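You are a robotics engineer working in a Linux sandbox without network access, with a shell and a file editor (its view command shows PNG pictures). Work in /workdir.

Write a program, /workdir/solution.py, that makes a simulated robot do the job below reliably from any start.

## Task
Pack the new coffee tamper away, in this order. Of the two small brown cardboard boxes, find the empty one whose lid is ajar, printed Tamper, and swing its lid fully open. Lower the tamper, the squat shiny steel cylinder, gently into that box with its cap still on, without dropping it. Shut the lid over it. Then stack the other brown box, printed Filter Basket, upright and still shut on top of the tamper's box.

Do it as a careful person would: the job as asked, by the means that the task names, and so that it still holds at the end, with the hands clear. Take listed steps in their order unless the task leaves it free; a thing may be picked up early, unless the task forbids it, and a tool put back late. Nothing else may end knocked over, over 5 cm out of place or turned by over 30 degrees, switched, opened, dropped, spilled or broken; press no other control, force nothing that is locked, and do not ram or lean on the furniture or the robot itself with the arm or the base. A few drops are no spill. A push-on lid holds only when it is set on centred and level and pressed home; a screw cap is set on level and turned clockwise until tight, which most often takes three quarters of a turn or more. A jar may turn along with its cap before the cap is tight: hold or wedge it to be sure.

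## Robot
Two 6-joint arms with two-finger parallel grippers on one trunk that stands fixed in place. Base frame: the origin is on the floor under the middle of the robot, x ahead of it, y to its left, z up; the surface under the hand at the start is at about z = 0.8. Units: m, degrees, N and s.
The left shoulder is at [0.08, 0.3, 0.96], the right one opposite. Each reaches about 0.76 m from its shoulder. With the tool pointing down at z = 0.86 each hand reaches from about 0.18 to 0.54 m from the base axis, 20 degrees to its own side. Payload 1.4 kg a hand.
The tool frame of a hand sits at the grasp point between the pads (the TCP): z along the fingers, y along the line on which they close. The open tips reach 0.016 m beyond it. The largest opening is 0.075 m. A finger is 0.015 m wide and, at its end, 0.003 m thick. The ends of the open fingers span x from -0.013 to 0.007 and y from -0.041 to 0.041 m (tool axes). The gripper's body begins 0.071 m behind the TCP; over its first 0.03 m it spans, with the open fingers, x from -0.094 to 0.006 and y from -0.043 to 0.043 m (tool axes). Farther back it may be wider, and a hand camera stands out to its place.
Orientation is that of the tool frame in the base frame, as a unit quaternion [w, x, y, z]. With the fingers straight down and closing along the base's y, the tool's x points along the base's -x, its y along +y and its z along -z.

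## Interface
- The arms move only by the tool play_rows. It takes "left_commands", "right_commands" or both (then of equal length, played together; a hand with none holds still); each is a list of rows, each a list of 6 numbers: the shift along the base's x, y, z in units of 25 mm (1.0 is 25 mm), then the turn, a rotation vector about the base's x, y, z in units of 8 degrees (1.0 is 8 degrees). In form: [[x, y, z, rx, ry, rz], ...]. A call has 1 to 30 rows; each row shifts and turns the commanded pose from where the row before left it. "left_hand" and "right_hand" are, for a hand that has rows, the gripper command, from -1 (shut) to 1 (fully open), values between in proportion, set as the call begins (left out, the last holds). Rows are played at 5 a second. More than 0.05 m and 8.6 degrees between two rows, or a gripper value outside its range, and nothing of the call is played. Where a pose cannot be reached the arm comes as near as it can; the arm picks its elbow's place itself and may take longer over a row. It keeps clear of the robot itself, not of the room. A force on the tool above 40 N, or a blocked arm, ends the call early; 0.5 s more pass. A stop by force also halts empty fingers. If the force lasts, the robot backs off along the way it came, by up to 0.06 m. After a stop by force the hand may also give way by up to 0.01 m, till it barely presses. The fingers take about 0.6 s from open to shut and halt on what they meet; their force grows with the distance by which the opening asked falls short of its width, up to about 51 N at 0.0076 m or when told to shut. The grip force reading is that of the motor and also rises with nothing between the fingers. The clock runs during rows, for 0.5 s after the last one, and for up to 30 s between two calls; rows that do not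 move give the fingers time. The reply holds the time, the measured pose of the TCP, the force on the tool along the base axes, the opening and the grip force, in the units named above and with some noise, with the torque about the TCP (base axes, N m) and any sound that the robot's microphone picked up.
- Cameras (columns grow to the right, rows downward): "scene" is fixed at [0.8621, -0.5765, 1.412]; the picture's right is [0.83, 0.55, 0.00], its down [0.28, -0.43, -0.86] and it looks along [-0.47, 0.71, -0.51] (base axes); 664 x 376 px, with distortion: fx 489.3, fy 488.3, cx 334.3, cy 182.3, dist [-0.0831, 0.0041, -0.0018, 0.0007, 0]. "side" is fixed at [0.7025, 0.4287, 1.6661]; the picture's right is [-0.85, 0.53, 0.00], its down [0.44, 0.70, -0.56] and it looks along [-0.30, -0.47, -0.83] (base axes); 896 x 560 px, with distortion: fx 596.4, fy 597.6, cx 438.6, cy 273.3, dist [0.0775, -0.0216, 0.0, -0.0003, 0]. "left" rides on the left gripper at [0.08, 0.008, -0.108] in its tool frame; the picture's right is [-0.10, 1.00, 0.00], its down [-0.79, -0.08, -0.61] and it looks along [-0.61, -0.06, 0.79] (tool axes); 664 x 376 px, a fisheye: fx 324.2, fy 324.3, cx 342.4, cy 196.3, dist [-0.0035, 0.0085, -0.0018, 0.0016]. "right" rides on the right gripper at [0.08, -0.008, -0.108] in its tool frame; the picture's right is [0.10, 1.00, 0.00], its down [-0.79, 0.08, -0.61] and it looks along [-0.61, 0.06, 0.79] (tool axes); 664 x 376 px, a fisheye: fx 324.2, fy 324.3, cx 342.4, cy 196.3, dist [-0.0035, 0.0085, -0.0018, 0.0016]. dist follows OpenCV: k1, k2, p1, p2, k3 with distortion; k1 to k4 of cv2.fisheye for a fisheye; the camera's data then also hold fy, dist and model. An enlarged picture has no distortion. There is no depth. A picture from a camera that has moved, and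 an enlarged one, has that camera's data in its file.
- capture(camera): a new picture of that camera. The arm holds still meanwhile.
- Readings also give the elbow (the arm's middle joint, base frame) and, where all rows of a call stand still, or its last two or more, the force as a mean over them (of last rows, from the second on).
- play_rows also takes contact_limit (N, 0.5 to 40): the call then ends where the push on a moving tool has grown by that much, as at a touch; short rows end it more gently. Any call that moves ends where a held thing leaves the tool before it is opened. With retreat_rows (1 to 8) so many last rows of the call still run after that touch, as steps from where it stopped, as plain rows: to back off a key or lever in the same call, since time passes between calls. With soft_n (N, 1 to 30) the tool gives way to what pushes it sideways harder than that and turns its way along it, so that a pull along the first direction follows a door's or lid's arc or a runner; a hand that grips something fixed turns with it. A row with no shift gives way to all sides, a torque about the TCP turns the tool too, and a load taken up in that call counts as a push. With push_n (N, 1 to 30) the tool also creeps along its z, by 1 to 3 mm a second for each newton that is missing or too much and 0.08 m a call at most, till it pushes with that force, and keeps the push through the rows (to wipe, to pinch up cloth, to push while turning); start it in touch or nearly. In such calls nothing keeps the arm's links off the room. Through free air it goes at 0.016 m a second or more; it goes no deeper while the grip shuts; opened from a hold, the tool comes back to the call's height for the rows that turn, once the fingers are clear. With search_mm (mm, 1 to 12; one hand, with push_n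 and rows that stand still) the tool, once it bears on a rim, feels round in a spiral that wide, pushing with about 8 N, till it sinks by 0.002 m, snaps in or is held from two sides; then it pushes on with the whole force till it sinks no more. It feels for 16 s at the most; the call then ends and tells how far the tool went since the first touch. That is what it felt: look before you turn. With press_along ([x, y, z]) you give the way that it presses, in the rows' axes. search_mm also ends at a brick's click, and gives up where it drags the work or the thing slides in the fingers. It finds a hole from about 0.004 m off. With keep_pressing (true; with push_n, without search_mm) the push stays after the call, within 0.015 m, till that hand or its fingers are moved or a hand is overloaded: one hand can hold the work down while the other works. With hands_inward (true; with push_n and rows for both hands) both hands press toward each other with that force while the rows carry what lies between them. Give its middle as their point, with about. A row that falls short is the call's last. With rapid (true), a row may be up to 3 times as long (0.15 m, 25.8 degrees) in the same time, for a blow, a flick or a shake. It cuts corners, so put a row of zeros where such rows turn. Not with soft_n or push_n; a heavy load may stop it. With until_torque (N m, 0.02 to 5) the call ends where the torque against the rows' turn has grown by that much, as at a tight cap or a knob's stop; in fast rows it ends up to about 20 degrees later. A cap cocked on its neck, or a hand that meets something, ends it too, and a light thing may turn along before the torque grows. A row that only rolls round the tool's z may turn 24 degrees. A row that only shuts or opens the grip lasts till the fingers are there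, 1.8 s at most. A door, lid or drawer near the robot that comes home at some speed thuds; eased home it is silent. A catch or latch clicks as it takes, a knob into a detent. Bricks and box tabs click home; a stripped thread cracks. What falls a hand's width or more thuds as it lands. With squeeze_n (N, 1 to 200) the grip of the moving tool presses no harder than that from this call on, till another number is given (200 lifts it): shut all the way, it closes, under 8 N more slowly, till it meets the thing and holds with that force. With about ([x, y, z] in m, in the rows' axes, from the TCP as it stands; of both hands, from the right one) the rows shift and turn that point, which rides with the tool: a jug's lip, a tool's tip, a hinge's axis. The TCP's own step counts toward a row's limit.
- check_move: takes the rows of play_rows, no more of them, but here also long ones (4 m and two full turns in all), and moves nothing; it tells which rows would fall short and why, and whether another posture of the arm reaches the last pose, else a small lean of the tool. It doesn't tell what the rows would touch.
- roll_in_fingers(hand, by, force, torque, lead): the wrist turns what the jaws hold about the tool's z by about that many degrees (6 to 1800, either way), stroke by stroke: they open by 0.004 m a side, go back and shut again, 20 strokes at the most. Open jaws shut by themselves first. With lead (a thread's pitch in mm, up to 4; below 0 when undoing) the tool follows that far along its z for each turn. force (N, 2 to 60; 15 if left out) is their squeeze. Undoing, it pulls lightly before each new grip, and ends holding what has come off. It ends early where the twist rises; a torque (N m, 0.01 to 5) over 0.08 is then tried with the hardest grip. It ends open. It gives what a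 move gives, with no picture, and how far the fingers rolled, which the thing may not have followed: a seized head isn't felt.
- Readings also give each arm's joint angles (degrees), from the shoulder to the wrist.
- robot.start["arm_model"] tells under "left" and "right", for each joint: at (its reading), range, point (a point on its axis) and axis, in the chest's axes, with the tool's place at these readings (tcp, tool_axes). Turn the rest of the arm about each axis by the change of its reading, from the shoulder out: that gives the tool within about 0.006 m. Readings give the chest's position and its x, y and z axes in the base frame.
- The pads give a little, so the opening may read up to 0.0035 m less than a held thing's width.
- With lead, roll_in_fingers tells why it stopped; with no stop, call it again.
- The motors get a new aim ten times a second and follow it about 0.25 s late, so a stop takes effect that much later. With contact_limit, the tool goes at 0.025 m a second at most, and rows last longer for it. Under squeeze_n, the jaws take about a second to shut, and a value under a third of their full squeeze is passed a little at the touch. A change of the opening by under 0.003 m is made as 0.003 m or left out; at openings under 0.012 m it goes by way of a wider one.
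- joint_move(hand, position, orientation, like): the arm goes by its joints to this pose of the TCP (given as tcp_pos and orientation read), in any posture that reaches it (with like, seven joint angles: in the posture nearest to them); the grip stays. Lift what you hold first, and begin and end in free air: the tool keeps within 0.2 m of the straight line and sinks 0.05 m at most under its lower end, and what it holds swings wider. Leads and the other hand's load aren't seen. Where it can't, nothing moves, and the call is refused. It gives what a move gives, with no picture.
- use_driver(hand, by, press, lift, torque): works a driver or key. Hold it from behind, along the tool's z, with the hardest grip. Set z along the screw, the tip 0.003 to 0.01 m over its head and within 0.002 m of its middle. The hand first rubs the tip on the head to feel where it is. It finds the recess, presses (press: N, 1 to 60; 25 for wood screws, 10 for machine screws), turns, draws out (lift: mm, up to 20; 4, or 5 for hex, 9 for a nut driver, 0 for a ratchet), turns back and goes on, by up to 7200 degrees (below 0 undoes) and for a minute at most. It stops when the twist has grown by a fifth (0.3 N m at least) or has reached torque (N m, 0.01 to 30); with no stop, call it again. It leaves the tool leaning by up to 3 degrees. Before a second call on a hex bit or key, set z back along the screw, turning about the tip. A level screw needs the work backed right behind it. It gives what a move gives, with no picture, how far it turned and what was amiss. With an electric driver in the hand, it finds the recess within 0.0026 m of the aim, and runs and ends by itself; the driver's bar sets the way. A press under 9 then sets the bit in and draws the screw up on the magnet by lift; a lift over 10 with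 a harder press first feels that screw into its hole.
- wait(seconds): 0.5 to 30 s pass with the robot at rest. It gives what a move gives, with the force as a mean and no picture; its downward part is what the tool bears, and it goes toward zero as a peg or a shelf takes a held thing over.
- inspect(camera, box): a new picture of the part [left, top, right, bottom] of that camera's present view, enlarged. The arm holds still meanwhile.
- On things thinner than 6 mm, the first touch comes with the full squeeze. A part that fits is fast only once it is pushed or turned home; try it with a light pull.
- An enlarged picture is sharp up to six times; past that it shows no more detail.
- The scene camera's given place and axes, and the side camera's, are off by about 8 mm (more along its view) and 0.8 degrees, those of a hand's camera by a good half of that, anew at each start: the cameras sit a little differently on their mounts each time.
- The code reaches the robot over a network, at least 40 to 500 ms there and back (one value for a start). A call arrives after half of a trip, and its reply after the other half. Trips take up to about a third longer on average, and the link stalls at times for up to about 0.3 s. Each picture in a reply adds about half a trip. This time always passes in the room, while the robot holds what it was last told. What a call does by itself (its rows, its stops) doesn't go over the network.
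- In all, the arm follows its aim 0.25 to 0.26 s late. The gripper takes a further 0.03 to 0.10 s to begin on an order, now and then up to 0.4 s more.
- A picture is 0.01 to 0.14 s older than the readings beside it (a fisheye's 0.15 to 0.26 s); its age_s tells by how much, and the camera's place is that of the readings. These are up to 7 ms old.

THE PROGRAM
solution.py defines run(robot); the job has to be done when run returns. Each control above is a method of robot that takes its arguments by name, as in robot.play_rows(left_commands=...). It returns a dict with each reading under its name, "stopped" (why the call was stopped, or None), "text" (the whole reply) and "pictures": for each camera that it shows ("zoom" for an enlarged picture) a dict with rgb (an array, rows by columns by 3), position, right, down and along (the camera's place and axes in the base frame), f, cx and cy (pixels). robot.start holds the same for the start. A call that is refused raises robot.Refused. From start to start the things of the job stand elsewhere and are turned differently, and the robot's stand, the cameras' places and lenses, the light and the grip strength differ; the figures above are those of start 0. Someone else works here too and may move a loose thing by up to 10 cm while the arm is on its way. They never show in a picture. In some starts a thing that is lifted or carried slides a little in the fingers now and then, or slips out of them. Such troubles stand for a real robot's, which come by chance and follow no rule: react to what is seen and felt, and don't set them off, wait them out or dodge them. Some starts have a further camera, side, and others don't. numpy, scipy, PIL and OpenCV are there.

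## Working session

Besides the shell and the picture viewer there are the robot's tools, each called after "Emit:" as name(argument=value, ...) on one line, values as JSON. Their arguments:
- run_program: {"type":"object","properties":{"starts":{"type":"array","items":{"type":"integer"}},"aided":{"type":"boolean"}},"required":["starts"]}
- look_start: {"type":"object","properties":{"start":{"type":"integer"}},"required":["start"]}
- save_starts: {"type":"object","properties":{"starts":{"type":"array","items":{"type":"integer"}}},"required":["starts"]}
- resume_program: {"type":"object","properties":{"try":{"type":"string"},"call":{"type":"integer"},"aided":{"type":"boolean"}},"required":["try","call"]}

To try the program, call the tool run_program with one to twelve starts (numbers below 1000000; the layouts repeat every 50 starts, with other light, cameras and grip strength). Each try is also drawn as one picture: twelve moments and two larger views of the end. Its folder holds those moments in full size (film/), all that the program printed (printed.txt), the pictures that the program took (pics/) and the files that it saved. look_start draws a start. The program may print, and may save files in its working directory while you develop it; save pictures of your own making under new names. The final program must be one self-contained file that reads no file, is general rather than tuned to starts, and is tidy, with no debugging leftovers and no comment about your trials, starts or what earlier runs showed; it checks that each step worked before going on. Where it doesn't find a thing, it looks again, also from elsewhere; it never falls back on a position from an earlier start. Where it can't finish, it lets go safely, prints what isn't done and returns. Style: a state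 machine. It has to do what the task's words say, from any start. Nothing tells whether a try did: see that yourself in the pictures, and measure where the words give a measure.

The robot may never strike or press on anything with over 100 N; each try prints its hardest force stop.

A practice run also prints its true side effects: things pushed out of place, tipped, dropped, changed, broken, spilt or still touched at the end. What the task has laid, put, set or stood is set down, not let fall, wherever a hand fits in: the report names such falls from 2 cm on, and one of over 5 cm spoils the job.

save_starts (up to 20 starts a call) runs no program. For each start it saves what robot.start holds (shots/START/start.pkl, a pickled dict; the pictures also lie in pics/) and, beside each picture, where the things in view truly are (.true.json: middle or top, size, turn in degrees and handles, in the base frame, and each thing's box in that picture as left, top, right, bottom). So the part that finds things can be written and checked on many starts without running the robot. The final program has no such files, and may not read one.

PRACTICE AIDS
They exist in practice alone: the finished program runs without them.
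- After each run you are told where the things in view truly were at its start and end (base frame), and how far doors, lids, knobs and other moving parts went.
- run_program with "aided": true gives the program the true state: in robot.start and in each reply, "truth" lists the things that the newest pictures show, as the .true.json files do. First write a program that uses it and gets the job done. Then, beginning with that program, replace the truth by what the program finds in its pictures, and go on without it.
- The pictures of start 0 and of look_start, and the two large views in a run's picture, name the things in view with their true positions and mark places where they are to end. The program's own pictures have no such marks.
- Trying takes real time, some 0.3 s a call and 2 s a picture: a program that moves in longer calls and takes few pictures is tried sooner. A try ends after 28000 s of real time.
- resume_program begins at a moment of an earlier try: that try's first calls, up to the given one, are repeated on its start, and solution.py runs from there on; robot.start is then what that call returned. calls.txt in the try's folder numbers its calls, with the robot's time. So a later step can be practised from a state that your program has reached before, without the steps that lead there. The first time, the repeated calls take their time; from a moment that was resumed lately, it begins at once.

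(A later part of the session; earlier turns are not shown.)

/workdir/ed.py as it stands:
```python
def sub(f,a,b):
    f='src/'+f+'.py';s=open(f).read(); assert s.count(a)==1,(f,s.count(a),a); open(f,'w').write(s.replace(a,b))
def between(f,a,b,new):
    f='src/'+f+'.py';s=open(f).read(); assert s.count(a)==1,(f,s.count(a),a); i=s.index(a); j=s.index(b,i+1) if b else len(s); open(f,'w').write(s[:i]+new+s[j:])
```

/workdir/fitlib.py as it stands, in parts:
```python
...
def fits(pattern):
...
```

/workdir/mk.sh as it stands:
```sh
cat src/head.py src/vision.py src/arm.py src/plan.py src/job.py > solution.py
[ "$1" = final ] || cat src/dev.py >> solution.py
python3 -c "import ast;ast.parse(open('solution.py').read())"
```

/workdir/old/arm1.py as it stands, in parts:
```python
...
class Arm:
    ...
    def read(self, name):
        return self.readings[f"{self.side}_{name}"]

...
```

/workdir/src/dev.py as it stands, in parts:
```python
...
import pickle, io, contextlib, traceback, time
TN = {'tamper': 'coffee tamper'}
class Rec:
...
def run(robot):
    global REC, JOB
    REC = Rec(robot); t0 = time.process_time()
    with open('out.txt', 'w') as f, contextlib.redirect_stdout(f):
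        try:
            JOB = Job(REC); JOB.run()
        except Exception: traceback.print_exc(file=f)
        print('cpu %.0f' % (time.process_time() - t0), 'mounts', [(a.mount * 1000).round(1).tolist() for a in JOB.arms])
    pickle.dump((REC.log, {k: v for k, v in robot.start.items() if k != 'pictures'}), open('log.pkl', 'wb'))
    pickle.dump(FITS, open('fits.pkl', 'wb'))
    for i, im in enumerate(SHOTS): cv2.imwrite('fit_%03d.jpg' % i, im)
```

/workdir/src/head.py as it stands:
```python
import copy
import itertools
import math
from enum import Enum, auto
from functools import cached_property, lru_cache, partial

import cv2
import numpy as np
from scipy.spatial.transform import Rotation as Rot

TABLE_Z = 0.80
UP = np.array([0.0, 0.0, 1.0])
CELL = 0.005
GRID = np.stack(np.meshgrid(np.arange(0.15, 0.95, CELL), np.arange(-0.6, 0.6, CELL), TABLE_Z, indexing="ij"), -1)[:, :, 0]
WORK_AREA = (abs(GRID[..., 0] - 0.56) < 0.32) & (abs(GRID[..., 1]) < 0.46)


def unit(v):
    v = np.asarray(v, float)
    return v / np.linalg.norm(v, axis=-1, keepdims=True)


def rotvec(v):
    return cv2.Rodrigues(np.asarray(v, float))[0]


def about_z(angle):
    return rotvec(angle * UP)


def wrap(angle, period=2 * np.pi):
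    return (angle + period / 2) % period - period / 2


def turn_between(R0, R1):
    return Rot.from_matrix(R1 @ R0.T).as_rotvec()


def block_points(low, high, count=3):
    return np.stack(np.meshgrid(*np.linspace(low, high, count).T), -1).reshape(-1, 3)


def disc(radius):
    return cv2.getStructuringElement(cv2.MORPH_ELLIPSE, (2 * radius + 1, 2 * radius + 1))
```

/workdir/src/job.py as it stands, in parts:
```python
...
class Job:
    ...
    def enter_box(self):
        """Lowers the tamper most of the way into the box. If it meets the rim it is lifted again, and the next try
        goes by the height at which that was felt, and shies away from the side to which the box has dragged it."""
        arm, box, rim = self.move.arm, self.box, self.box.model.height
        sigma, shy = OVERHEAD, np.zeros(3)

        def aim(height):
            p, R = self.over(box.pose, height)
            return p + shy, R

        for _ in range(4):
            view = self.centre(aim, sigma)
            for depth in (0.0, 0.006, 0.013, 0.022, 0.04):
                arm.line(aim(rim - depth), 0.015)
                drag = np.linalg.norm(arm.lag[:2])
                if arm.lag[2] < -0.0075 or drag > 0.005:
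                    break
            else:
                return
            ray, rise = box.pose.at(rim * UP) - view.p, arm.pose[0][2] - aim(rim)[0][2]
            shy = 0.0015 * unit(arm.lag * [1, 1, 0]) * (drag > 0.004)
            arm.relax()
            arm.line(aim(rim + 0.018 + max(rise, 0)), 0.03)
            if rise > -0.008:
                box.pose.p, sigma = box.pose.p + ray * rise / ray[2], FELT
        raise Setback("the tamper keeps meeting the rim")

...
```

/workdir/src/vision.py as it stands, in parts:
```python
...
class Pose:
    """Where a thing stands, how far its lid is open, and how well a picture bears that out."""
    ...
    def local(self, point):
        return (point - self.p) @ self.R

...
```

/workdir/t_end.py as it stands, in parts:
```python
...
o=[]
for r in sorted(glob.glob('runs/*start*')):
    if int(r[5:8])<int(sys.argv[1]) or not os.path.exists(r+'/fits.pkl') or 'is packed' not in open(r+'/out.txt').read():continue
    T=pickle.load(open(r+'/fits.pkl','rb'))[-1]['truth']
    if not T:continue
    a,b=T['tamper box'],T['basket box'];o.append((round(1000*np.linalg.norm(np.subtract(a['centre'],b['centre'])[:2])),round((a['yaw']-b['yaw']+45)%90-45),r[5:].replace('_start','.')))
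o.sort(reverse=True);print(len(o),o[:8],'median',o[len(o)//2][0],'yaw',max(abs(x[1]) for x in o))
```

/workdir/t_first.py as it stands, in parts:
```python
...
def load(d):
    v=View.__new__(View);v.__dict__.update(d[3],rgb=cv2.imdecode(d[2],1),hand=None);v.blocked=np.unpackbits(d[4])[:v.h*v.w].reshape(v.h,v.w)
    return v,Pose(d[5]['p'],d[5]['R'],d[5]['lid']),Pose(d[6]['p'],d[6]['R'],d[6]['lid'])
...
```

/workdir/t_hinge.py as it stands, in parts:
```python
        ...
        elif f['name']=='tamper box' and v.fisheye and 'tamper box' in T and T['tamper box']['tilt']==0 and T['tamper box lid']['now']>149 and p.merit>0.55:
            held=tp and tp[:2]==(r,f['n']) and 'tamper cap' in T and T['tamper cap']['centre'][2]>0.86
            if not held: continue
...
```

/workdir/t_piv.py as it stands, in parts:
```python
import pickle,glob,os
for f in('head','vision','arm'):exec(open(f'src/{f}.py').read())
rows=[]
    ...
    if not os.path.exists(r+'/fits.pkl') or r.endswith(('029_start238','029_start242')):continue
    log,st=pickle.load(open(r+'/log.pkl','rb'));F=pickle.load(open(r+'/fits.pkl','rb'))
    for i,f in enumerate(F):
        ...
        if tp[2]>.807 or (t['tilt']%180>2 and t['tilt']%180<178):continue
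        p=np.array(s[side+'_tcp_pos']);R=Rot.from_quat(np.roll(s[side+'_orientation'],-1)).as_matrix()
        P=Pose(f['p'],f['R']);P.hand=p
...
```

```bash
cd /workdir && cat > t_lean.py <<'EOF'
import pickle,glob,os,sys,re
for f in('head','vision','arm'):exec(open(f'src/{f}.py').read())
first=True
for r in sorted(glob.glob('runs/*start*')):
    if int(r[5:8])<int(sys.argv[1]) or not os.path.exists(r+'/fits.pkl'):continue
    log,st=pickle.load(open(r+'/log.pkl','rb'));F=pickle.load(open(r+'/fits.pkl','rb'))
    rows=[]
    for a,b in zip(F,F[1:]):
        if a['name']=='tamper' and b['name']=='tamper box' and a['n']==b['n'] and a['fn']=='fit' and a['merit']>.5 and b['merit']>.55 and np.linalg.norm((a['p']-b['p'])[:2])<.012 and a['p'][2]-b['p'][2]>.06:
            T=a['truth']
            if not T:continue
            if first:print(T['coffee tamper'],T.get('tamper cap'));first=False
            side=log[a['n']-1][1]['camera'];s=log[a['n']-1][2];R=Rot.from_quat(np.roll(s[side+'_orientation'],-1)).as_matrix()
            across=unit(R[:,1]*[1,1,0]);ahead=np.cross(across,UP);B=np.array([ahead,across])
            rel=np.degrees(B@(a['R'][:,2]-b['R'][:,2]))
            c,k=np.array(T['coffee tamper']['centre']),np.array(T.get('tamper cap',T['coffee tamper'])['centre'])
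            tb=np.array(T['tamper box']['centre'])
            est=B@((Pose(b['p'],b['R']).local(a['p'])*[1,1,0])@b['R'].T)
            rows.append((180-T['coffee tamper']['tilt'],*rel,*(1000*B@(c-tb)-1000*est),*(1000*B@(k-tb)-1000*est),np.degrees(np.arccos(-R[2,2]))))
    if rows:print(r[5:].replace('_start','.'),side[0],len(rows),'true lean %.1f est rel %.1f %.1f | mid err %.1f %.1f cap err %.1f %.1f | tool %.0f'%tuple(np.mean(rows,0)))
EOF
python3 t_lean.py 28 | cut -c1-420
```

```text
{'name': 'coffee tamper', 'centre': [0.395, -0.165, 0.92], 'size': [0.058, 0.058, 0.05], 'yaw': -99.0, 'tilt': 179, 'foot_top_z': [0.894, 0.945]} {'name': 'tamper cap', 'centre': [0.395, -0.165, 0.892], 'size': [0.058, 0.057, 0.026], 'yaw': -99.0, 'tilt': 179, 'foot_top_z': [0.879, 0.905]}
028.224 r 2 true lean 1.5 est rel 0.9 -0.7 | mid err -0.9 -0.5 cap err -0.4 -1.0 | tool 17
028.225 r 3 true lean 1.0 est rel 0.6 0.0 | mid err 0.9 -0.1 cap err 0.7 -0.4 | tool 17
028.226 r 2 true lean 1.0 est rel -0.2 -0.6 | mid err -0.4 0.3 cap err 0.0 0.1 | tool 27
028.227 r 2 true lean 0.5 est rel -0.4 0.2 | mid err -0.5 -0.8 cap err -0.5 -0.8 | tool 17
028.229 r 2 true lean 1.0 est rel 0.7 -0.1 | mid err -0.4 -0.4 cap err 0.5 -0.1 | tool 18
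028.231 r 2 true lean 1.0 est rel -0.4 -0.1 | mid err -0.4 -0.8 cap err -0.6 0.2 | tool 13
028.232 r 2 true lean 1.0 est rel 0.9 -0.8 | mid err 0.9 0.3 cap err 0.4 0.5 | tool 14
028.233 r 8 true lean 1.8 est rel 0.1 0.1 | mid err -0.5 -1.0 cap err -0.8 -0.3 | tool 24
029.230 l 1 true lean 1.0 est rel 0.4 -0.8 | mid err -0.6 0.1 cap err -0.6 0.1 | tool 22
029.235 l 5 true lean 1.2 est rel -0.0 0.2 | mid err 0.2 -1.0 cap err 0.8 -0.8 | tool 18
029.236 r 4 true lean 1.2 est rel -0.3 -0.5 | mid err -1.3 -0.1 cap err -1.1 -0.3 | tool 19
029.238 r 2 true lean 0.5 est rel -0.7 0.5 | mid err -0.4 -0.2 cap err -0.2 -0.7 | tool 18
029.239 r 2 true lean 1.5 est rel 0.1 -0.4 | mid err 0.3 1.2 cap err -0.3 0.4 | tool 19
029.241 r 2 true lean 1.0 est rel 0.4 -0.1 | mid err 0.7 -0.7 cap err 1.4 -0.7 | tool 20
029.242 r 2 true lean 3.0 est rel -1.2 0.1 | mid err -0.9 1.1 cap err 0.2 -0.1 | tool 20
029.243 r 2 true lean 0.5 est rel 0.4 1.0 | mid err -0.7 -0.6 cap err -1.1 -0.9 | tool 31
030.119 r 3 true lean 1.7 est rel 0.4 0.7 | mid err -0.8 -0.6 cap err -0.8 -0.6 | tool 36
030.238 r 2 true lean 1.0 est rel -0.2 0.7 | mid err 0.0 -1.0 cap err 0.0 -1.0 | tool 18
030.244 r 2 true lean 1.5 est rel 0.2 0.8 | mid err 0.7 -0.5 cap err 0.3 -0.6 | tool 15
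030.245 r 2 true lean 0.5 est rel -0.4 -0.2 | mid err -0.2 -0.4 cap err -0.2 -0.9 | tool 16
030.246 r 7 true lean 2.4 est rel -0.2 -0.1 | mid err -0.1 -0.1 cap err 0.7 -0.3 | tool 23
030.247 r 2 true lean 2.5 est rel 1.2 0.0 | mid err -1.8 0.9 cap err -0.8 0.5 | tool 23
030.248 l 3 true lean 1.3 est rel -0.1 -0.2 | mid err 0.0 0.2 cap err 0.7 0.1 | tool 24
030.72 r 2 true lean 2.0 est rel 1.0 0.3 | mid err -0.7 0.9 cap err 0.7 0.2 | tool 30
```

```bash
cd /workdir && python3 - <<'EOF'
from ed import *
sub('job','for depth in (0.0, 0.006, 0.013, 0.022, 0.04):','for depth in (0.0, 0.004, 0.008, 0.012, 0.017, 0.026, 0.04):')
EOF
sh mk.sh; echo "shots without side:"; for s in $(seq 0 59); do ls shots/$s/pics | grep -q side || echo -n "$s "; done; echo; echo "runs without side:"; for d in runs/*start*; do ls $d/pics 2>/dev/null| grep -q side || echo -n "${d#runs/} "; done; echo
```

```text
shots without side:

runs without side:
022_start148 
```

```bash
cd /workdir && ls runs/022_start148 runs/022_start148/pics | head -20; head -c 600 runs/022_start148/printed.txt; ls *.py; sed -n 1,40p t_first2.py | cut -c1-200
```

```text
runs/022_start148:
calls.txt
film
film.png
pics
printed.txt
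solution.py

runs/022_start148/pics:
088_left.json
088_left.png
30 128.9 [0.7051, 0.0309, 0.9717] None
4 130.5 [0.7013, 0.0281, 0.9704] None
10 133.3 [0.7161, 0.0651, 1.0144] None
6 135.3 [0.7127, 0.0428, 1.0117] None
4 137.4 [0.6827, 0.037, 0.919] stopped in row 4 (left hand): the arm was blocked; the commanded pose is now the measured one
blk.py
blk2.py
col.py
col2.py
det.py
devlib.py
e1.py
e10.py
e11.py
e12.py
e2.py
e3.py
e4.py
e5.py
e6.py
e7.py
e8.py
e9.py
ed.py
fitlib.py
fric.py
fric2.py
fric3.py
mont.py
off.py
p1.py
p2.py
p3.py
p4.py
p5.py
sag.py
show.py
solution.py
st.py
t_b.py
t_cal.py
t_card.py
t_cl.py
t_clut.py
t_cmd.py
t_con.py
t_d.py
t_desc.py
t_dist.py
t_end.py
t_f.py
t_false.py
t_far.py
t_far2.py
t_first.py
t_first2.py
t_h2.py
t_h3.py
t_h4.py
t_h5.py
t_h6.py
t_h7.py
t_hinge.py
t_j.py
t_lean.py
t_like.py
t_obj.py
t_off.py
t_open.py
t_piv.py
t_plan.py
t_r.py
t_rand.py
t_raw.py
t_rel.py
t_rel2.py
t_rel3.py
t_rel4.py
t_rel5.py
t_rim.py
t_ring.py
t_s2.py
t_shut.py
t_sl.py
t_sp.py
t_srch.py
t_st.py
t_st2.py
t_st3.py
t_stall.py
t_tilt.py
t_touch.py
t_vis.py
t_wide.py
t_wide2.py
t_wide3.py
t_x.py
tab.py
from t_first import *
import time
sig=slack(*eval(sys.argv[1]));bad=0;t0=time.time();n=0
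rng=np.random.default_rng(1)
for d in D:
    if d[7] not in sys.argv[2].split(','):continue
    v,q,p=load(d);m=MODELS[d[7]];s=q.standing()
    res=[]
    for k in range(3):
        pr=Pose(s.p+(rng.normal(size=3)*[.006,.006,.005] if k else 0),s.R,s.lid)
        res.append(fit(v,m,pr,sig))
    best=max(res+[p],key=lambda x:x.merit if x is not p else d[6]['merit']);n+=3
    top=lambda x:x.at([0,0,.06])
    for k,g in enumerate(res):
        e=np.linalg.norm(top(g)-top(best))
        if e>0.007 or g.merit<m.trust+0.05:bad+=1;print(d[0],d[1],d[7],k,'logged %.2f now %.2f off %.0f'%(d[6]['merit'],g.merit,e*1000),((top(best)-top(s))*1000).round())
print('bad',bad,'of',n,round(time.time()-t0))
```

Emit:
save_starts(starts=[1001,2002,5003,10004,20005,50006,100007,200008,300009,400010,500011,600012,700013,800014,900015,999916])

```text
shots/1001: start.pkl, pics/000_scene.true.json, pics/000_right.true.json, pics/000_left.true.json, pics/000_side.true.json
shots/2002: start.pkl, pics/000_scene.true.json, pics/000_right.true.json, pics/000_left.true.json, pics/000_side.true.json
shots/5003: start.pkl, pics/000_scene.true.json, pics/000_right.true.json, pics/000_left.true.json, pics/000_side.true.json
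shots/10004: start.pkl, pics/000_scene.true.json, pics/000_right.true.json, pics/000_left.true.json, pics/000_side.true.json
shots/20005: start.pkl, pics/000_scene.true.json, pics/000_right.true.json, pics/000_left.true.json, pics/000_side.true.json
shots/50006: start.pkl, pics/000_scene.true.json, pics/000_right.true.json, pics/000_left.true.json, pics/000_side.true.json
shots/100007: start.pkl, pics/000_scene.true.json, pics/000_right.true.json, pics/000_left.true.json, pics/000_side.true.json
shots/200008: start.pkl, pics/000_scene.true.json, pics/000_right.true.json, pics/000_left.true.json, pics/000_side.true.json
shots/300009: start.pkl, pics/000_scene.true.json, pics/000_right.true.json, pics/000_left.true.json, pics/000_side.true.json
shots/400010: start.pkl, pics/000_scene.true.json, pics/000_right.true.json, pics/000_left.true.json, pics/000_side.true.json
shots/500011: start.pkl, pics/000_scene.true.json, pics/000_right.true.json, pics/000_left.true.json, pics/000_side.true.json
shots/600012: start.pkl, pics/000_scene.true.json, pics/000_right.true.json, pics/000_left.true.json, pics/000_side.true.json
shots/700013: start.pkl, pics/000_scene.true.json, pics/000_right.true.json, pics/000_left.true.json, pics/000_side.true.json
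shots/800014: start.pkl, pics/000_scene.true.json, pics/000_right.true.json, pics/000_left.true.json, pics/000_side.true.json
shots/900015: start.pkl, pics/000_scene.true.json, pics/000_right.true.json, pics/000_left.true.json, pics/000_side.true.json
shots/999916: start.pkl, pics/000_scene.true.json, pics/000_right.true.json, pics/000_left.true.json, pics/000_side.true.json
```

```bash
cd /workdir && sed -i "s/JOB = Job(REC); JOB.run()/JOB = Job(REC); JOB.cameras = JOB.cameras[-1:] if SCENE_ONLY else JOB.cameras; JOB.run()/; s/^TN = /SCENE_ONLY = True\nTN = /" src/dev.py && sh mk.sh && grep -n SCENE_ONLY solution.py | cut -c1-80
```

```text
1962:SCENE_ONLY = True
2042:            JOB = Job(REC); JOB.cameras = JOB.cameras[-1:] if SCENE_ONLY el
```

Emit:
run_program(starts=[150,151,152,153,154,155,156,157], aided=true)

```text
start 150: the program ran to its end; ended at 301 s after 163 calls; force stops 0; side effects: none; picture: runs/032_start150/film.png
truly, at the start (base frame, m): tamper box lid middle [0.422, -0.026, 0.894], turned to 44.3 degrees (shut 0.0, open 150.0); coffee tamper middle [0.651, 0.008, 0.845], turned -70.0 degrees; tamper box middle [0.417, -0.029, 0.834], turned 122.0 degrees; basket box middle [0.696, 0.19, 0.832], turned -74.0 degrees; tamping mat middle [0.56, -0.38, 0.803], turned -86.0 degrees; espresso cup middle [0.525, 0.46, 0.828], turned 180.0 degrees; espresso cup middle [0.54, 0.55, 0.828], turned 110.0 degrees; milk pitcher middle [0.651, 0.435, 0.847], turned 60.0 degrees; basket box lid middle [0.7, 0.191, 0.864], turned to -0.0 degrees (shut 0.0, open 150.0); teaspoon middle [0.715, -0.41, 0.807], turned -10.0 degrees; kitchen scale middle [0.58, -0.61, 0.809], turned -90.0 degrees; bubble wrap middle [0.644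, 0.031, 0.803], its own corners [[0.595, 0.128, 0.809], [0.597, -0.067, 0.809], [0.703, -0.07, 0.803], [0.695, 0.129, 0.803]], 100% lying open; kitchen scale tare button middle [0.494, -0.665, 0.819], slid to -0.0 (shut 0.0, open 0.002); tamper cap middle [0.651, 0.008, 0.818], turned -70.0 degrees; sugar bowl middle [0.74, -0.495, 0.82], turned -90.0 degrees
truly, at the end (base frame, m): tamper box lid middle [0.417, -0.033, 0.868], turned to -0.0 degrees (shut 0.0, open 150.0); coffee tamper middle [0.421, -0.03, 0.842], turned -40.0 degrees; tamper box middle [0.421, -0.03, 0.834], turned 124.0 degrees; basket box middle [0.418, -0.03, 0.901], turned -150.0 degrees; espresso cup middle [0.525, 0.46, 0.828], turned 180.0 degrees; espresso cup middle [0.54, 0.55, 0.828], turned 110.0 degrees; tamping mat middle [0.56, -0.38, 0.803], turned -86.0 degrees; kitchen scale tare button middle [0.494, -0.665, 0.819], slid to -0.0 (shut 0.0, open 0.002); basket box lid middle [0.42, -0.034, 0.934], turned to -0.0 degrees (shut 0.0, open 150.0); kitchen scale middle [0.58, -0.61, 0.809], turned -90.0 degrees; brew lever middle [0.597, 0.67, 1.048], turned to -0.0 degrees (shut 0.0, open 62.0); milk pitcher middle [0.651, 0.435, 0.847], turned 60.0 degrees
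truly, parts that move: tamper box lid turns from 0 (shut) to 150 (open) degrees: 44.3 at the start, -0 to 150 on the way, -0 at the end; basket box lid turns from 0 (shut) to 150 (open) degrees: -0 at the start, -0 to -0 on the way, -0 at the end; kitchen scale tare button slides from 0 (shut) to 2 (open) mm: -0 at the start, -0 to -0 on the way, -0 at the end; brew lever turns from 0 (shut) to 62 (open) degrees: -0 at the start, -0 to -0 on the way, -0 at the end; steam wand turns from 0 (shut) to 55 (open) degrees: -0 at the start, -0 to -0 on the way, -0 at the end

start 151: the program ran to its end; ended at 379 s after 222 calls; force stops 0; side effects: none; picture: runs/032_start151/film.png
truly, at the start (base frame, m): tamper box lid middle [0.613, -0.25, 0.894], turned to 44.3 degrees (shut 0.0, open 150.0); coffee tamper middle [0.701, -0.042, 0.845], turned -70.0 degrees; tamper box middle [0.609, -0.247, 0.834], turned 52.0 degrees; basket box middle [0.758, 0.247, 0.832], turned -28.0 degrees; espresso cup middle [0.575, 0.41, 0.828], turned 180.0 degrees; tamping mat middle [0.61, -0.43, 0.803], turned -86.0 degrees; espresso cup middle [0.59, 0.5, 0.828], turned 110.0 degrees; milk pitcher middle [0.701, 0.385, 0.847], turned 60.0 degrees; basket box lid middle [0.76, 0.251, 0.864], turned to -0.0 degrees (shut 0.0, open 150.0); tamper cap middle [0.701, -0.042, 0.818], turned -70.0 degrees; bubble wrap middle [0.694, -0.019, 0.803], its own corners [[0.645, 0.078, 0.809], [0.647, -0.117, 0.809], [0.753, -0.12, 0.803], [0.745, 0.079, 0.803]], 100% lying open; teaspoon middle [0.765, -0.46, 0.807], turned -10.0 degrees; kitchen scale middle [0.63, -0.66, 0.809], turned -90.0 degrees; brew lever middle [0.647, 0.62, 1.048], turned to -0.0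 degrees (shut 0.0, open 62.0); kitchen scale tare button middle [0.544, -0.715, 0.819], slid to -0.0 (shut 0.0, open 0.002)
truly, at the end (base frame, m): tamper box lid middle [0.607, -0.244, 0.868], turned to -0.0 degrees (shut 0.0, open 150.0); coffee tamper middle [0.612, -0.247, 0.842], turned -97.0 degrees; tamper box middle [0.611, -0.247, 0.834], turned 51.0 degrees; basket box middle [0.612, -0.247, 0.901], turned -126.0 degrees; espresso cup middle [0.575, 0.41, 0.828], turned 180.0 degrees; espresso cup middle [0.59, 0.5, 0.828], turned 110.0 degrees; tamping mat middle [0.61, -0.43, 0.803], turned -86.0 degrees; basket box lid middle [0.615, -0.25, 0.934], turned to -0.0 degrees (shut 0.0, open 150.0)
truly, parts that move: tamper box lid turns from 0 (shut) to 150 (open) degrees: 44.3 at the start, -0 to 150 on the way, -0 at the end; basket box lid turns from 0 (shut) to 150 (open) degrees: -0 at the start, -0 to -0 on the way, -0 at the end; brew lever turns from 0 (shut) to 62 (open) degrees: -0 at the start, -0 to -0 on the way, -0 at the end; kitchen scale tare button slides from 0 (shut) to 2 (open) mm: -0 at the start, -0 to -0 on the way, -0 at the end; steam wand turns from 0 (shut) to 55 (open) degrees: -0 at the start, -0 to -0 on the way, -0 at the end; steam knob turns from 0 (shut) to 120 (open) degrees: 0 at the start, 0 to 0 on the way, 0 at the end

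start 152: the program ran to its end; ended at 332 s after 196 calls; force stops 0; side effects: none; picture: runs/032_start152/film.png
truly, at the start (base frame, m): tamper box lid middle [0.586, 0.02, 0.894], turned to 44.3 degrees (shut 0.0, open 150.0); coffee tamper middle [0.751, 0.058, 0.845], turned -70.0 degrees; tamper box middle [0.591, 0.022, 0.834], turned -73.0 degrees; basket box middle [0.623, 0.322, 0.832], turned -137.0 degrees; basket box lid middle [0.626, 0.319, 0.864], turned to -0.0 degrees (shut 0.0, open 150.0); tamping mat middle [0.66, -0.33, 0.803], turned -86.0 degrees; espresso cup middle [0.625, 0.51, 0.828], turned 180.0 degrees; kitchen scale tare button middle [0.594, -0.615, 0.819], slid to -0.0 (shut 0.0, open 0.002); espresso cup middle [0.64, 0.6, 0.828], turned 110.0 degrees; kitchen scale middle [0.68, -0.56, 0.809], turned -90.0 degrees; milk pitcher middle [0.751, 0.485, 0.847], turned 60.0 degrees; bubble wrap middle [0.744, 0.081, 0.803], its own corners [[0.695, 0.178, 0.809], [0.697, -0.017, 0.809], [0.803, -0.02, 0.803], [0.795, 0.179, 0.803]], 100% lying open; tamper cap middle [0.751, 0.058, 0.818], turned -70.0 degrees
truly, at the end (base frame, m): tamper box lid middle [0.597, 0.025, 0.868], turned to -0.0 degrees (shut 0.0, open 150.0); coffee tamper middle [0.592, 0.024, 0.842], turned -79.0 degrees; tamper box middle [0.592, 0.023, 0.834], turned -73.0 degrees; basket box middle [0.592, 0.021, 0.901], turned 104.0 degrees; right table drawer middle [0.524, -0.4, 0.707], slid to 0.0 (shut 0.0, open 0.28); espresso cup middle [0.625, 0.51, 0.828], turned 180.0 degrees
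truly, parts that move: tamper box lid turns from 0 (shut) to 150 (open) degrees: 44.3 at the start, -0 to 150 on the way, -0 at the end; basket box lid turns from 0 (shut) to 150 (open) degrees: -0 at the start, -0 to -0 on the way, -0 at the end; kitchen scale tare button slides from 0 (shut) to 2 (open) mm: -0 at the start, -0 to -0 on the way, -0 at the end; brew lever turns from 0 (shut) to 62 (open) degrees: -0 at the start, -0 to -0 on the way, -0 at the end; steam wand turns from 0 (shut) to 55 (open) degrees: -0 at the start, -0 to -0 on the way, -0 at the end; right table drawer slides from 0 (shut) to 280 (open) mm: 0 at the start, 0 to 0 on the way, 0 at the end

start 153: the program ran to its end; ended at 290 s after 164 calls; force stops 0; side effects: none; picture: runs/032_start153/film.png
truly, at the start (base frame, m): tamper box lid middle [0.419, -0.153, 0.894], turned to 44.3 degrees (shut 0.0, open 150.0); coffee tamper middle [0.701, -0.092, 0.845], turned -70.0 degrees; tamper box middle [0.424, -0.152, 0.834], turned -76.0 degrees; basket box middle [0.722, 0.17, 0.832], turned 170.0 degrees; espresso cup middle [0.575, 0.36, 0.828], turned 180.0 degrees; espresso cup middle [0.59, 0.45, 0.828], turned 110.0 degrees; tamping mat middle [0.61, -0.48, 0.803], turned -86.0 degrees; milk pitcher middle [0.701, 0.335, 0.847], turned 60.0 degrees; basket box lid middle [0.721, 0.166, 0.864], turned to -0.0 degrees (shut 0.0, open 150.0); tamper cap middle [0.701, -0.092, 0.818], turned -70.0 degrees; bubble wrap middle [0.694, -0.069, 0.803], its own corners [[0.645, 0.028, 0.809], [0.647, -0.167, 0.809], [0.753, -0.17, 0.803], [0.745, 0.029, 0.803]], 100% lying open; brew lever middle [0.647, 0.57, 1.048], turned to -0.0 degrees (shut 0.0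, open 62.0)
truly, at the end (base frame, m): tamper box lid middle [0.428, -0.151, 0.868], turned to -0.0 degrees (shut 0.0, open 150.0); coffee tamper middle [0.425, -0.151, 0.842], turned -53.0 degrees; tamper box middle [0.424, -0.152, 0.834], turned -76.0 degrees; basket box middle [0.425, -0.159, 0.901], turned 100.0 degrees; basket box lid middle [0.421, -0.16, 0.934], turned to -0.0 degrees (shut 0.0, open 150.0); tamper cap middle [0.425, -0.151, 0.815], turned -53.0 degrees; espresso cup middle [0.575, 0.36, 0.828], turned 180.0 degrees; espresso cup middle [0.59, 0.45, 0.828], turned 110.0 degrees; tamping mat middle [0.61, -0.48, 0.803], turned -86.0 degrees; brew lever middle [0.647, 0.57, 1.048], turned to -0.0 degrees (shut 0.0, open 62.0)
truly, parts that move: tamper box lid turns from 0 (shut) to 150 (open) degrees: 44.3 at the start, -0 to 150 on the way, -0 at the end; basket box lid turns from 0 (shut) to 150 (open) degrees: -0 at the start, -0 to -0 on the way, -0 at the end; brew lever turns from 0 (shut) to 62 (open) degrees: -0 at the start, -0 to -0 on the way, -0 at the end; steam wand turns from 0 (shut) to 55 (open) degrees: -0 at the start, -0 to -0 on the way, -0 at the end; steam knob turns from 0 (shut) to 120 (open) degrees: 0 at the start, 0 to 0 on the way, 0 at the end

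start 154: the program ran to its end; ended at 305 s after 178 calls; force stops 0; side effects: none; picture: runs/032_start154/film.png
truly, at the start (base frame, m): tamper box lid middle [0.38, -0.163, 0.894], turned to 44.3 degrees (shut 0.0, open 150.0); coffee tamper middle [0.701, -0.042, 0.845], turned -70.0 degrees; tamper box middle [0.377, -0.159, 0.834], turned 39.0 degrees; basket box middle [0.5, 0.165, 0.832], turned 15.0 degrees; basket box lid middle [0.499, 0.169, 0.864], turned to -0.0 degrees (shut 0.0, open 150.0); espresso cup middle [0.575, 0.41, 0.828], turned 180.0 degrees; tamping mat middle [0.61, -0.43, 0.803], turned -86.0 degrees; espresso cup middle [0.59, 0.5, 0.828], turned 110.0 degrees; milk pitcher middle [0.701, 0.385, 0.847], turned 60.0 degrees; tamper cap middle [0.701, -0.042, 0.818], turned -70.0 degrees; bubble wrap middle [0.694, -0.019, 0.803], its own corners [[0.645, 0.078, 0.809], [0.647, -0.117, 0.809], [0.753, -0.12, 0.803], [0.745, 0.079, 0.803]], 100% lying open; teaspoon middle [0.765, -0.46, 0.807], turned -10.0 degrees; brew lever middle [0.647, 0.62, 1.048], turned to -0.0 degrees (shut 0.0, open 62.0); kitchen scale middle [0.63, -0.66, 0.809], turned -90.0 degrees; kitchen scale tare button middle [0.544, -0.715, 0.819], slid to -0.0 (shut 0.0, open 0.002)
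truly, at the end (base frame, m): tamper box lid middle [0.379, -0.157, 0.868], turned to -0.0 degrees (shut 0.0, open 150.0); coffee tamper middle [0.385, -0.16, 0.842], turned -107.0 degrees; tamper box middle [0.382, -0.161, 0.834], turned 39.0 degrees; basket box middle [0.383, -0.162, 0.901], turned 39.0 degrees; basket box lid middle [0.38, -0.158, 0.934], turned to -0.0 degrees (shut 0.0, open 150.0); tamper cap middle [0.385, -0.16, 0.815], turned -107.0 degrees; espresso cup middle [0.575, 0.41, 0.828], turned 180.0 degrees; espresso cup middle [0.59, 0.5, 0.828], turned 110.0 degrees; tamping mat middle [0.61, -0.43, 0.803], turned -86.0 degrees
truly, parts that move: tamper box lid turns from 0 (shut) to 150 (open) degrees: 44.3 at the start, -0 to 150 on the way, -0 at the end; basket box lid turns from 0 (shut) to 150 (open) degrees: -0 at the start, -0 to 0.1 on the way, -0 at the end; brew lever turns from 0 (shut) to 62 (open) degrees: -0 at the start, -0 to -0 on the way, -0 at the end; kitchen scale tare button slides from 0 (shut) to 2 (open) mm: -0 at the start, -0 to -0 on the way, -0 at the end

start 155: the program ran to its end; ended at 404 s after 192 calls; force stops 0; side effects: none; picture: runs/032_start155/film.png
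truly, at the start (base frame, m): tamper box lid middle [0.399, -0.112, 0.894], turned to 44.3 degrees (shut 0.0, open 150.0); coffee tamper middle [0.701, 0.008, 0.845], turned -70.0 degrees; tamper box middle [0.404, -0.114, 0.834], turned -115.0 degrees; basket box middle [0.754, 0.239, 0.832], turned 81.0 degrees; tamping mat middle [0.61, -0.38, 0.803], turned -86.0 degrees; espresso cup middle [0.575, 0.46, 0.828], turned 180.0 degrees; espresso cup middle [0.59, 0.55, 0.828], turned 110.0 degrees; milk pitcher middle [0.701, 0.435, 0.847], turned 60.0 degrees; basket box lid middle [0.75, 0.24, 0.864], turned to -0.0 degrees (shut 0.0, open 150.0); kitchen scale middle [0.63, -0.61, 0.809], turned -90.0 degrees; kitchen scale tare button middle [0.544, -0.665, 0.819], slid to -0.0 (shut 0.0, open 0.002); bubble wrap middle [0.694, 0.031, 0.803], its own corners [[0.645, 0.128, 0.809], [0.647, -0.067, 0.809], [0.753, -0.07, 0.803], [0.745, 0.129, 0.803]], 100% lying open; teaspoon middle [0.765, -0.41, 0.807], turned -10.0 degrees; tamper cap middle [0.701, 0.008, 0.818], turned -70.0 degrees; sugar bowl middle [0.79, -0.495, 0.82], turned -90.0 degrees
truly, at the end (base frame, m): tamper box lid middle [0.41, -0.116, 0.868], turned to -0.0 degrees (shut 0.0, open 150.0); coffee tamper middle [0.406, -0.115, 0.842], turned -51.0 degrees; tamper box middle [0.406, -0.115, 0.834], turned -113.0 degrees; basket box middle [0.412, -0.119, 0.901], turned 66.0 degrees; basket box lid middle [0.409, -0.117, 0.934], turned to -0.0 degrees (shut 0.0, open 150.0); espresso cup middle [0.575, 0.46, 0.828], turned 180.0 degrees; tamper cap middle [0.406, -0.115, 0.815], turned -51.0 degrees; espresso cup middle [0.59, 0.55, 0.828], turned 110.0 degrees; tamping mat middle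 [0.61, -0.38, 0.803], turned -86.0 degrees
truly, parts that move: tamper box lid turns from 0 (shut) to 150 (open) degrees: 44.3 at the start, -0 to 150 on the way, -0 at the end; basket box lid turns from 0 (shut) to 150 (open) degrees: -0 at the start, -0 to 0.1 on the way, -0 at the end; kitchen scale tare button slides from 0 (shut) to 2 (open) mm: -0 at the start, -0 to -0 on the way, -0 at the end; steam wand turns from 0 (shut) to 55 (open) degrees: -0 at the start, -0 to -0 on the way, -0 at the end; steam knob turns from 0 (shut) to 120 (open) degrees: 0 at the start, 0 to 0 on the way, 0 at the end

start 156: the program ran to its end; ended at 304 s after 183 calls; force stops 0; side effects: none; picture: runs/032_start156/film.png
truly, at the start (base frame, m): tamper box lid middle [0.317, -0.12, 0.894], turned to 44.3 degrees (shut 0.0, open 150.0); coffee tamper middle [0.651, 0.058, 0.845], turned -70.0 degrees; tamper box middle [0.317, -0.115, 0.834], turned 2.0 degrees; basket box middle [0.646, 0.243, 0.832], turned -81.0 degrees; tamping mat middle [0.56, -0.33, 0.803], turned -86.0 degrees; espresso cup middle [0.525, 0.51, 0.828], turned 180.0 degrees; basket box lid middle [0.65, 0.244, 0.864], turned to -0.0 degrees (shut 0.0, open 150.0); kitchen scale middle [0.58, -0.56, 0.809], turned -90.0 degrees; milk pitcher middle [0.651, 0.485, 0.847], turned 60.0 degrees; espresso cup middle [0.54, 0.6, 0.828], turned 110.0 degrees; kitchen scale tare button middle [0.494, -0.615, 0.819], slid to -0.0 (shut 0.0, open 0.002); bubble wrap middle [0.644, 0.081, 0.803], its own corners [[0.595, 0.178, 0.809], [0.597, -0.017, 0.809], [0.703, -0.02, 0.803], [0.695, 0.179, 0.803]], 100% lying open; teaspoon middle [0.715, -0.36, 0.807], turned -10.0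 degrees; tamper cap middle [0.651, 0.058, 0.818], turned -70.0 degrees; sugar bowl middle [0.74, -0.445, 0.82], turned -90.0 degrees; latte cup middle [0.756, 0.071, 0.839], turned -90.0 degrees
truly, at the end (base frame, m): tamper box lid middle [0.318, -0.114, 0.868], turned to -0.0 degrees (shut 0.0, open 150.0); coffee tamper middle [0.319, -0.119, 0.842], turned -92.0 degrees; tamper box middle [0.318, -0.118, 0.834], turned 1.0 degrees; basket box middle [0.315, -0.12, 0.901], turned 177.0 degrees; basket box lid middle [0.315, -0.124, 0.939], turned to 7.7 degrees (shut 0.0, open 150.0); tamper cap middle [0.319, -0.119, 0.815], turned -92.0 degrees; espresso cup middle [0.525, 0.51, 0.828], turned 180.0 degrees; kitchen scale tare button middle [0.494, -0.615, 0.819], slid to -0.0 (shut 0.0, open 0.002); tamping mat middle [0.56, -0.33, 0.803], turned -86.0 degrees; espresso cup middle [0.54, 0.6, 0.828], turned 110.0 degrees; kitchen scale middle [0.58, -0.56, 0.809], turned -90.0 degrees
truly, parts that move: tamper box lid turns from 0 (shut) to 150 (open) degrees: 44.3 at the start, -0 to 150 on the way, -0 at the end; basket box lid turns from 0 (shut) to 150 (open) degrees: -0 at the start, -0 to 7.7 on the way, 7.7 at the end; kitchen scale tare button slides from 0 (shut) to 2 (open) mm: -0 at the start, -0 to -0 on the way, -0 at the end

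start 157: the program ran to its end; ended at 331 s after 159 calls; force stops 0; side effects: none; picture: runs/032_start157/film.png
truly, at the start (base frame, m): tamper box lid middle [0.374, -0.217, 0.894], turned to 44.3 degrees (shut 0.0, open 150.0); coffee tamper middle [0.651, -0.042, 0.845], turned -70.0 degrees; tamper box middle [0.374, -0.222, 0.834], turned 176.0 degrees; basket box middle [0.707, 0.132, 0.832], turned -33.0 degrees; espresso cup middle [0.525, 0.41, 0.828], turned 180.0 degrees; tamping mat middle [0.56, -0.43, 0.803], turned -86.0 degrees; espresso cup middle [0.54, 0.5, 0.828], turned 110.0 degrees; milk pitcher middle [0.651, 0.385, 0.847], turned 60.0 degrees; basket box lid middle [0.709, 0.136, 0.864], turned to -0.0 degrees (shut 0.0, open 150.0); tamper cap middle [0.651, -0.042, 0.818], turned -70.0 degrees; bubble wrap middle [0.644, -0.019, 0.803], its own corners [[0.595, 0.078, 0.809], [0.597, -0.117, 0.809], [0.703, -0.12, 0.803], [0.695, 0.079, 0.803]], 100% lying open; teaspoon middle [0.715, -0.46, 0.807], turned -10.0 degrees; kitchen scale middle [0.58, -0.66, 0.809], turned -90.0 degrees; brew lever middle [0.597, 0.62, 1.048], turned to -0.0 degrees (shut 0.0, open 62.0); sugar bowl middle [0.74, -0.545, 0.82], turned -90.0 degrees; kitchen scale tare button middle [0.494, -0.715, 0.819], slid to -0.0 (shut 0.0, open 0.002)
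truly, at the end (base frame, m): tamper box lid middle [0.375, -0.221, 0.868], turned to -0.0 degrees (shut 0.0, open 150.0); coffee tamper middle [0.377, -0.216, 0.842], turned -75.0 degrees; tamper box middle [0.375, -0.217, 0.834], turned 177.0 degrees; basket box middle [0.373, -0.215, 0.901], turned -99.0 degrees; basket box lid middle [0.378, -0.216, 0.933], turned to -0.0 degrees (shut 0.0, open 150.0); tamper cap middle [0.377, -0.216, 0.815], turned -75.0 degrees; espresso cup middle [0.525, 0.41, 0.828], turned 180.0 degrees; espresso cup middle [0.54, 0.5, 0.828], turned 110.0 degrees; tamping mat middle [0.56, -0.43, 0.803], turned -86.0 degrees
truly, parts that move: tamper box lid turns from 0 (shut) to 150 (open) degrees: 44.3 at the start, -0 to 150 on the way, -0 at the end; basket box lid turns from 0 (shut) to 150 (open) degrees: -0 at the start, -0 to 0.3 on the way, -0 at the end; brew lever turns from 0 (shut) to 62 (open) degrees: -0 at the start, -0 to -0 on the way, -0 at the end; kitchen scale tare button slides from 0 (shut) to 2 (open) mm: -0 at the start, -0 to -0 on the way, -0 at the end; steam wand turns from 0 (shut) to 55 (open) degrees: -0 at the start, -0 to -0 on the way, -0 at the end; steam knob turns from 0 (shut) to 120 (open) degrees: 0 at the start, 0 to 0 on the way, 0 at the end
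```

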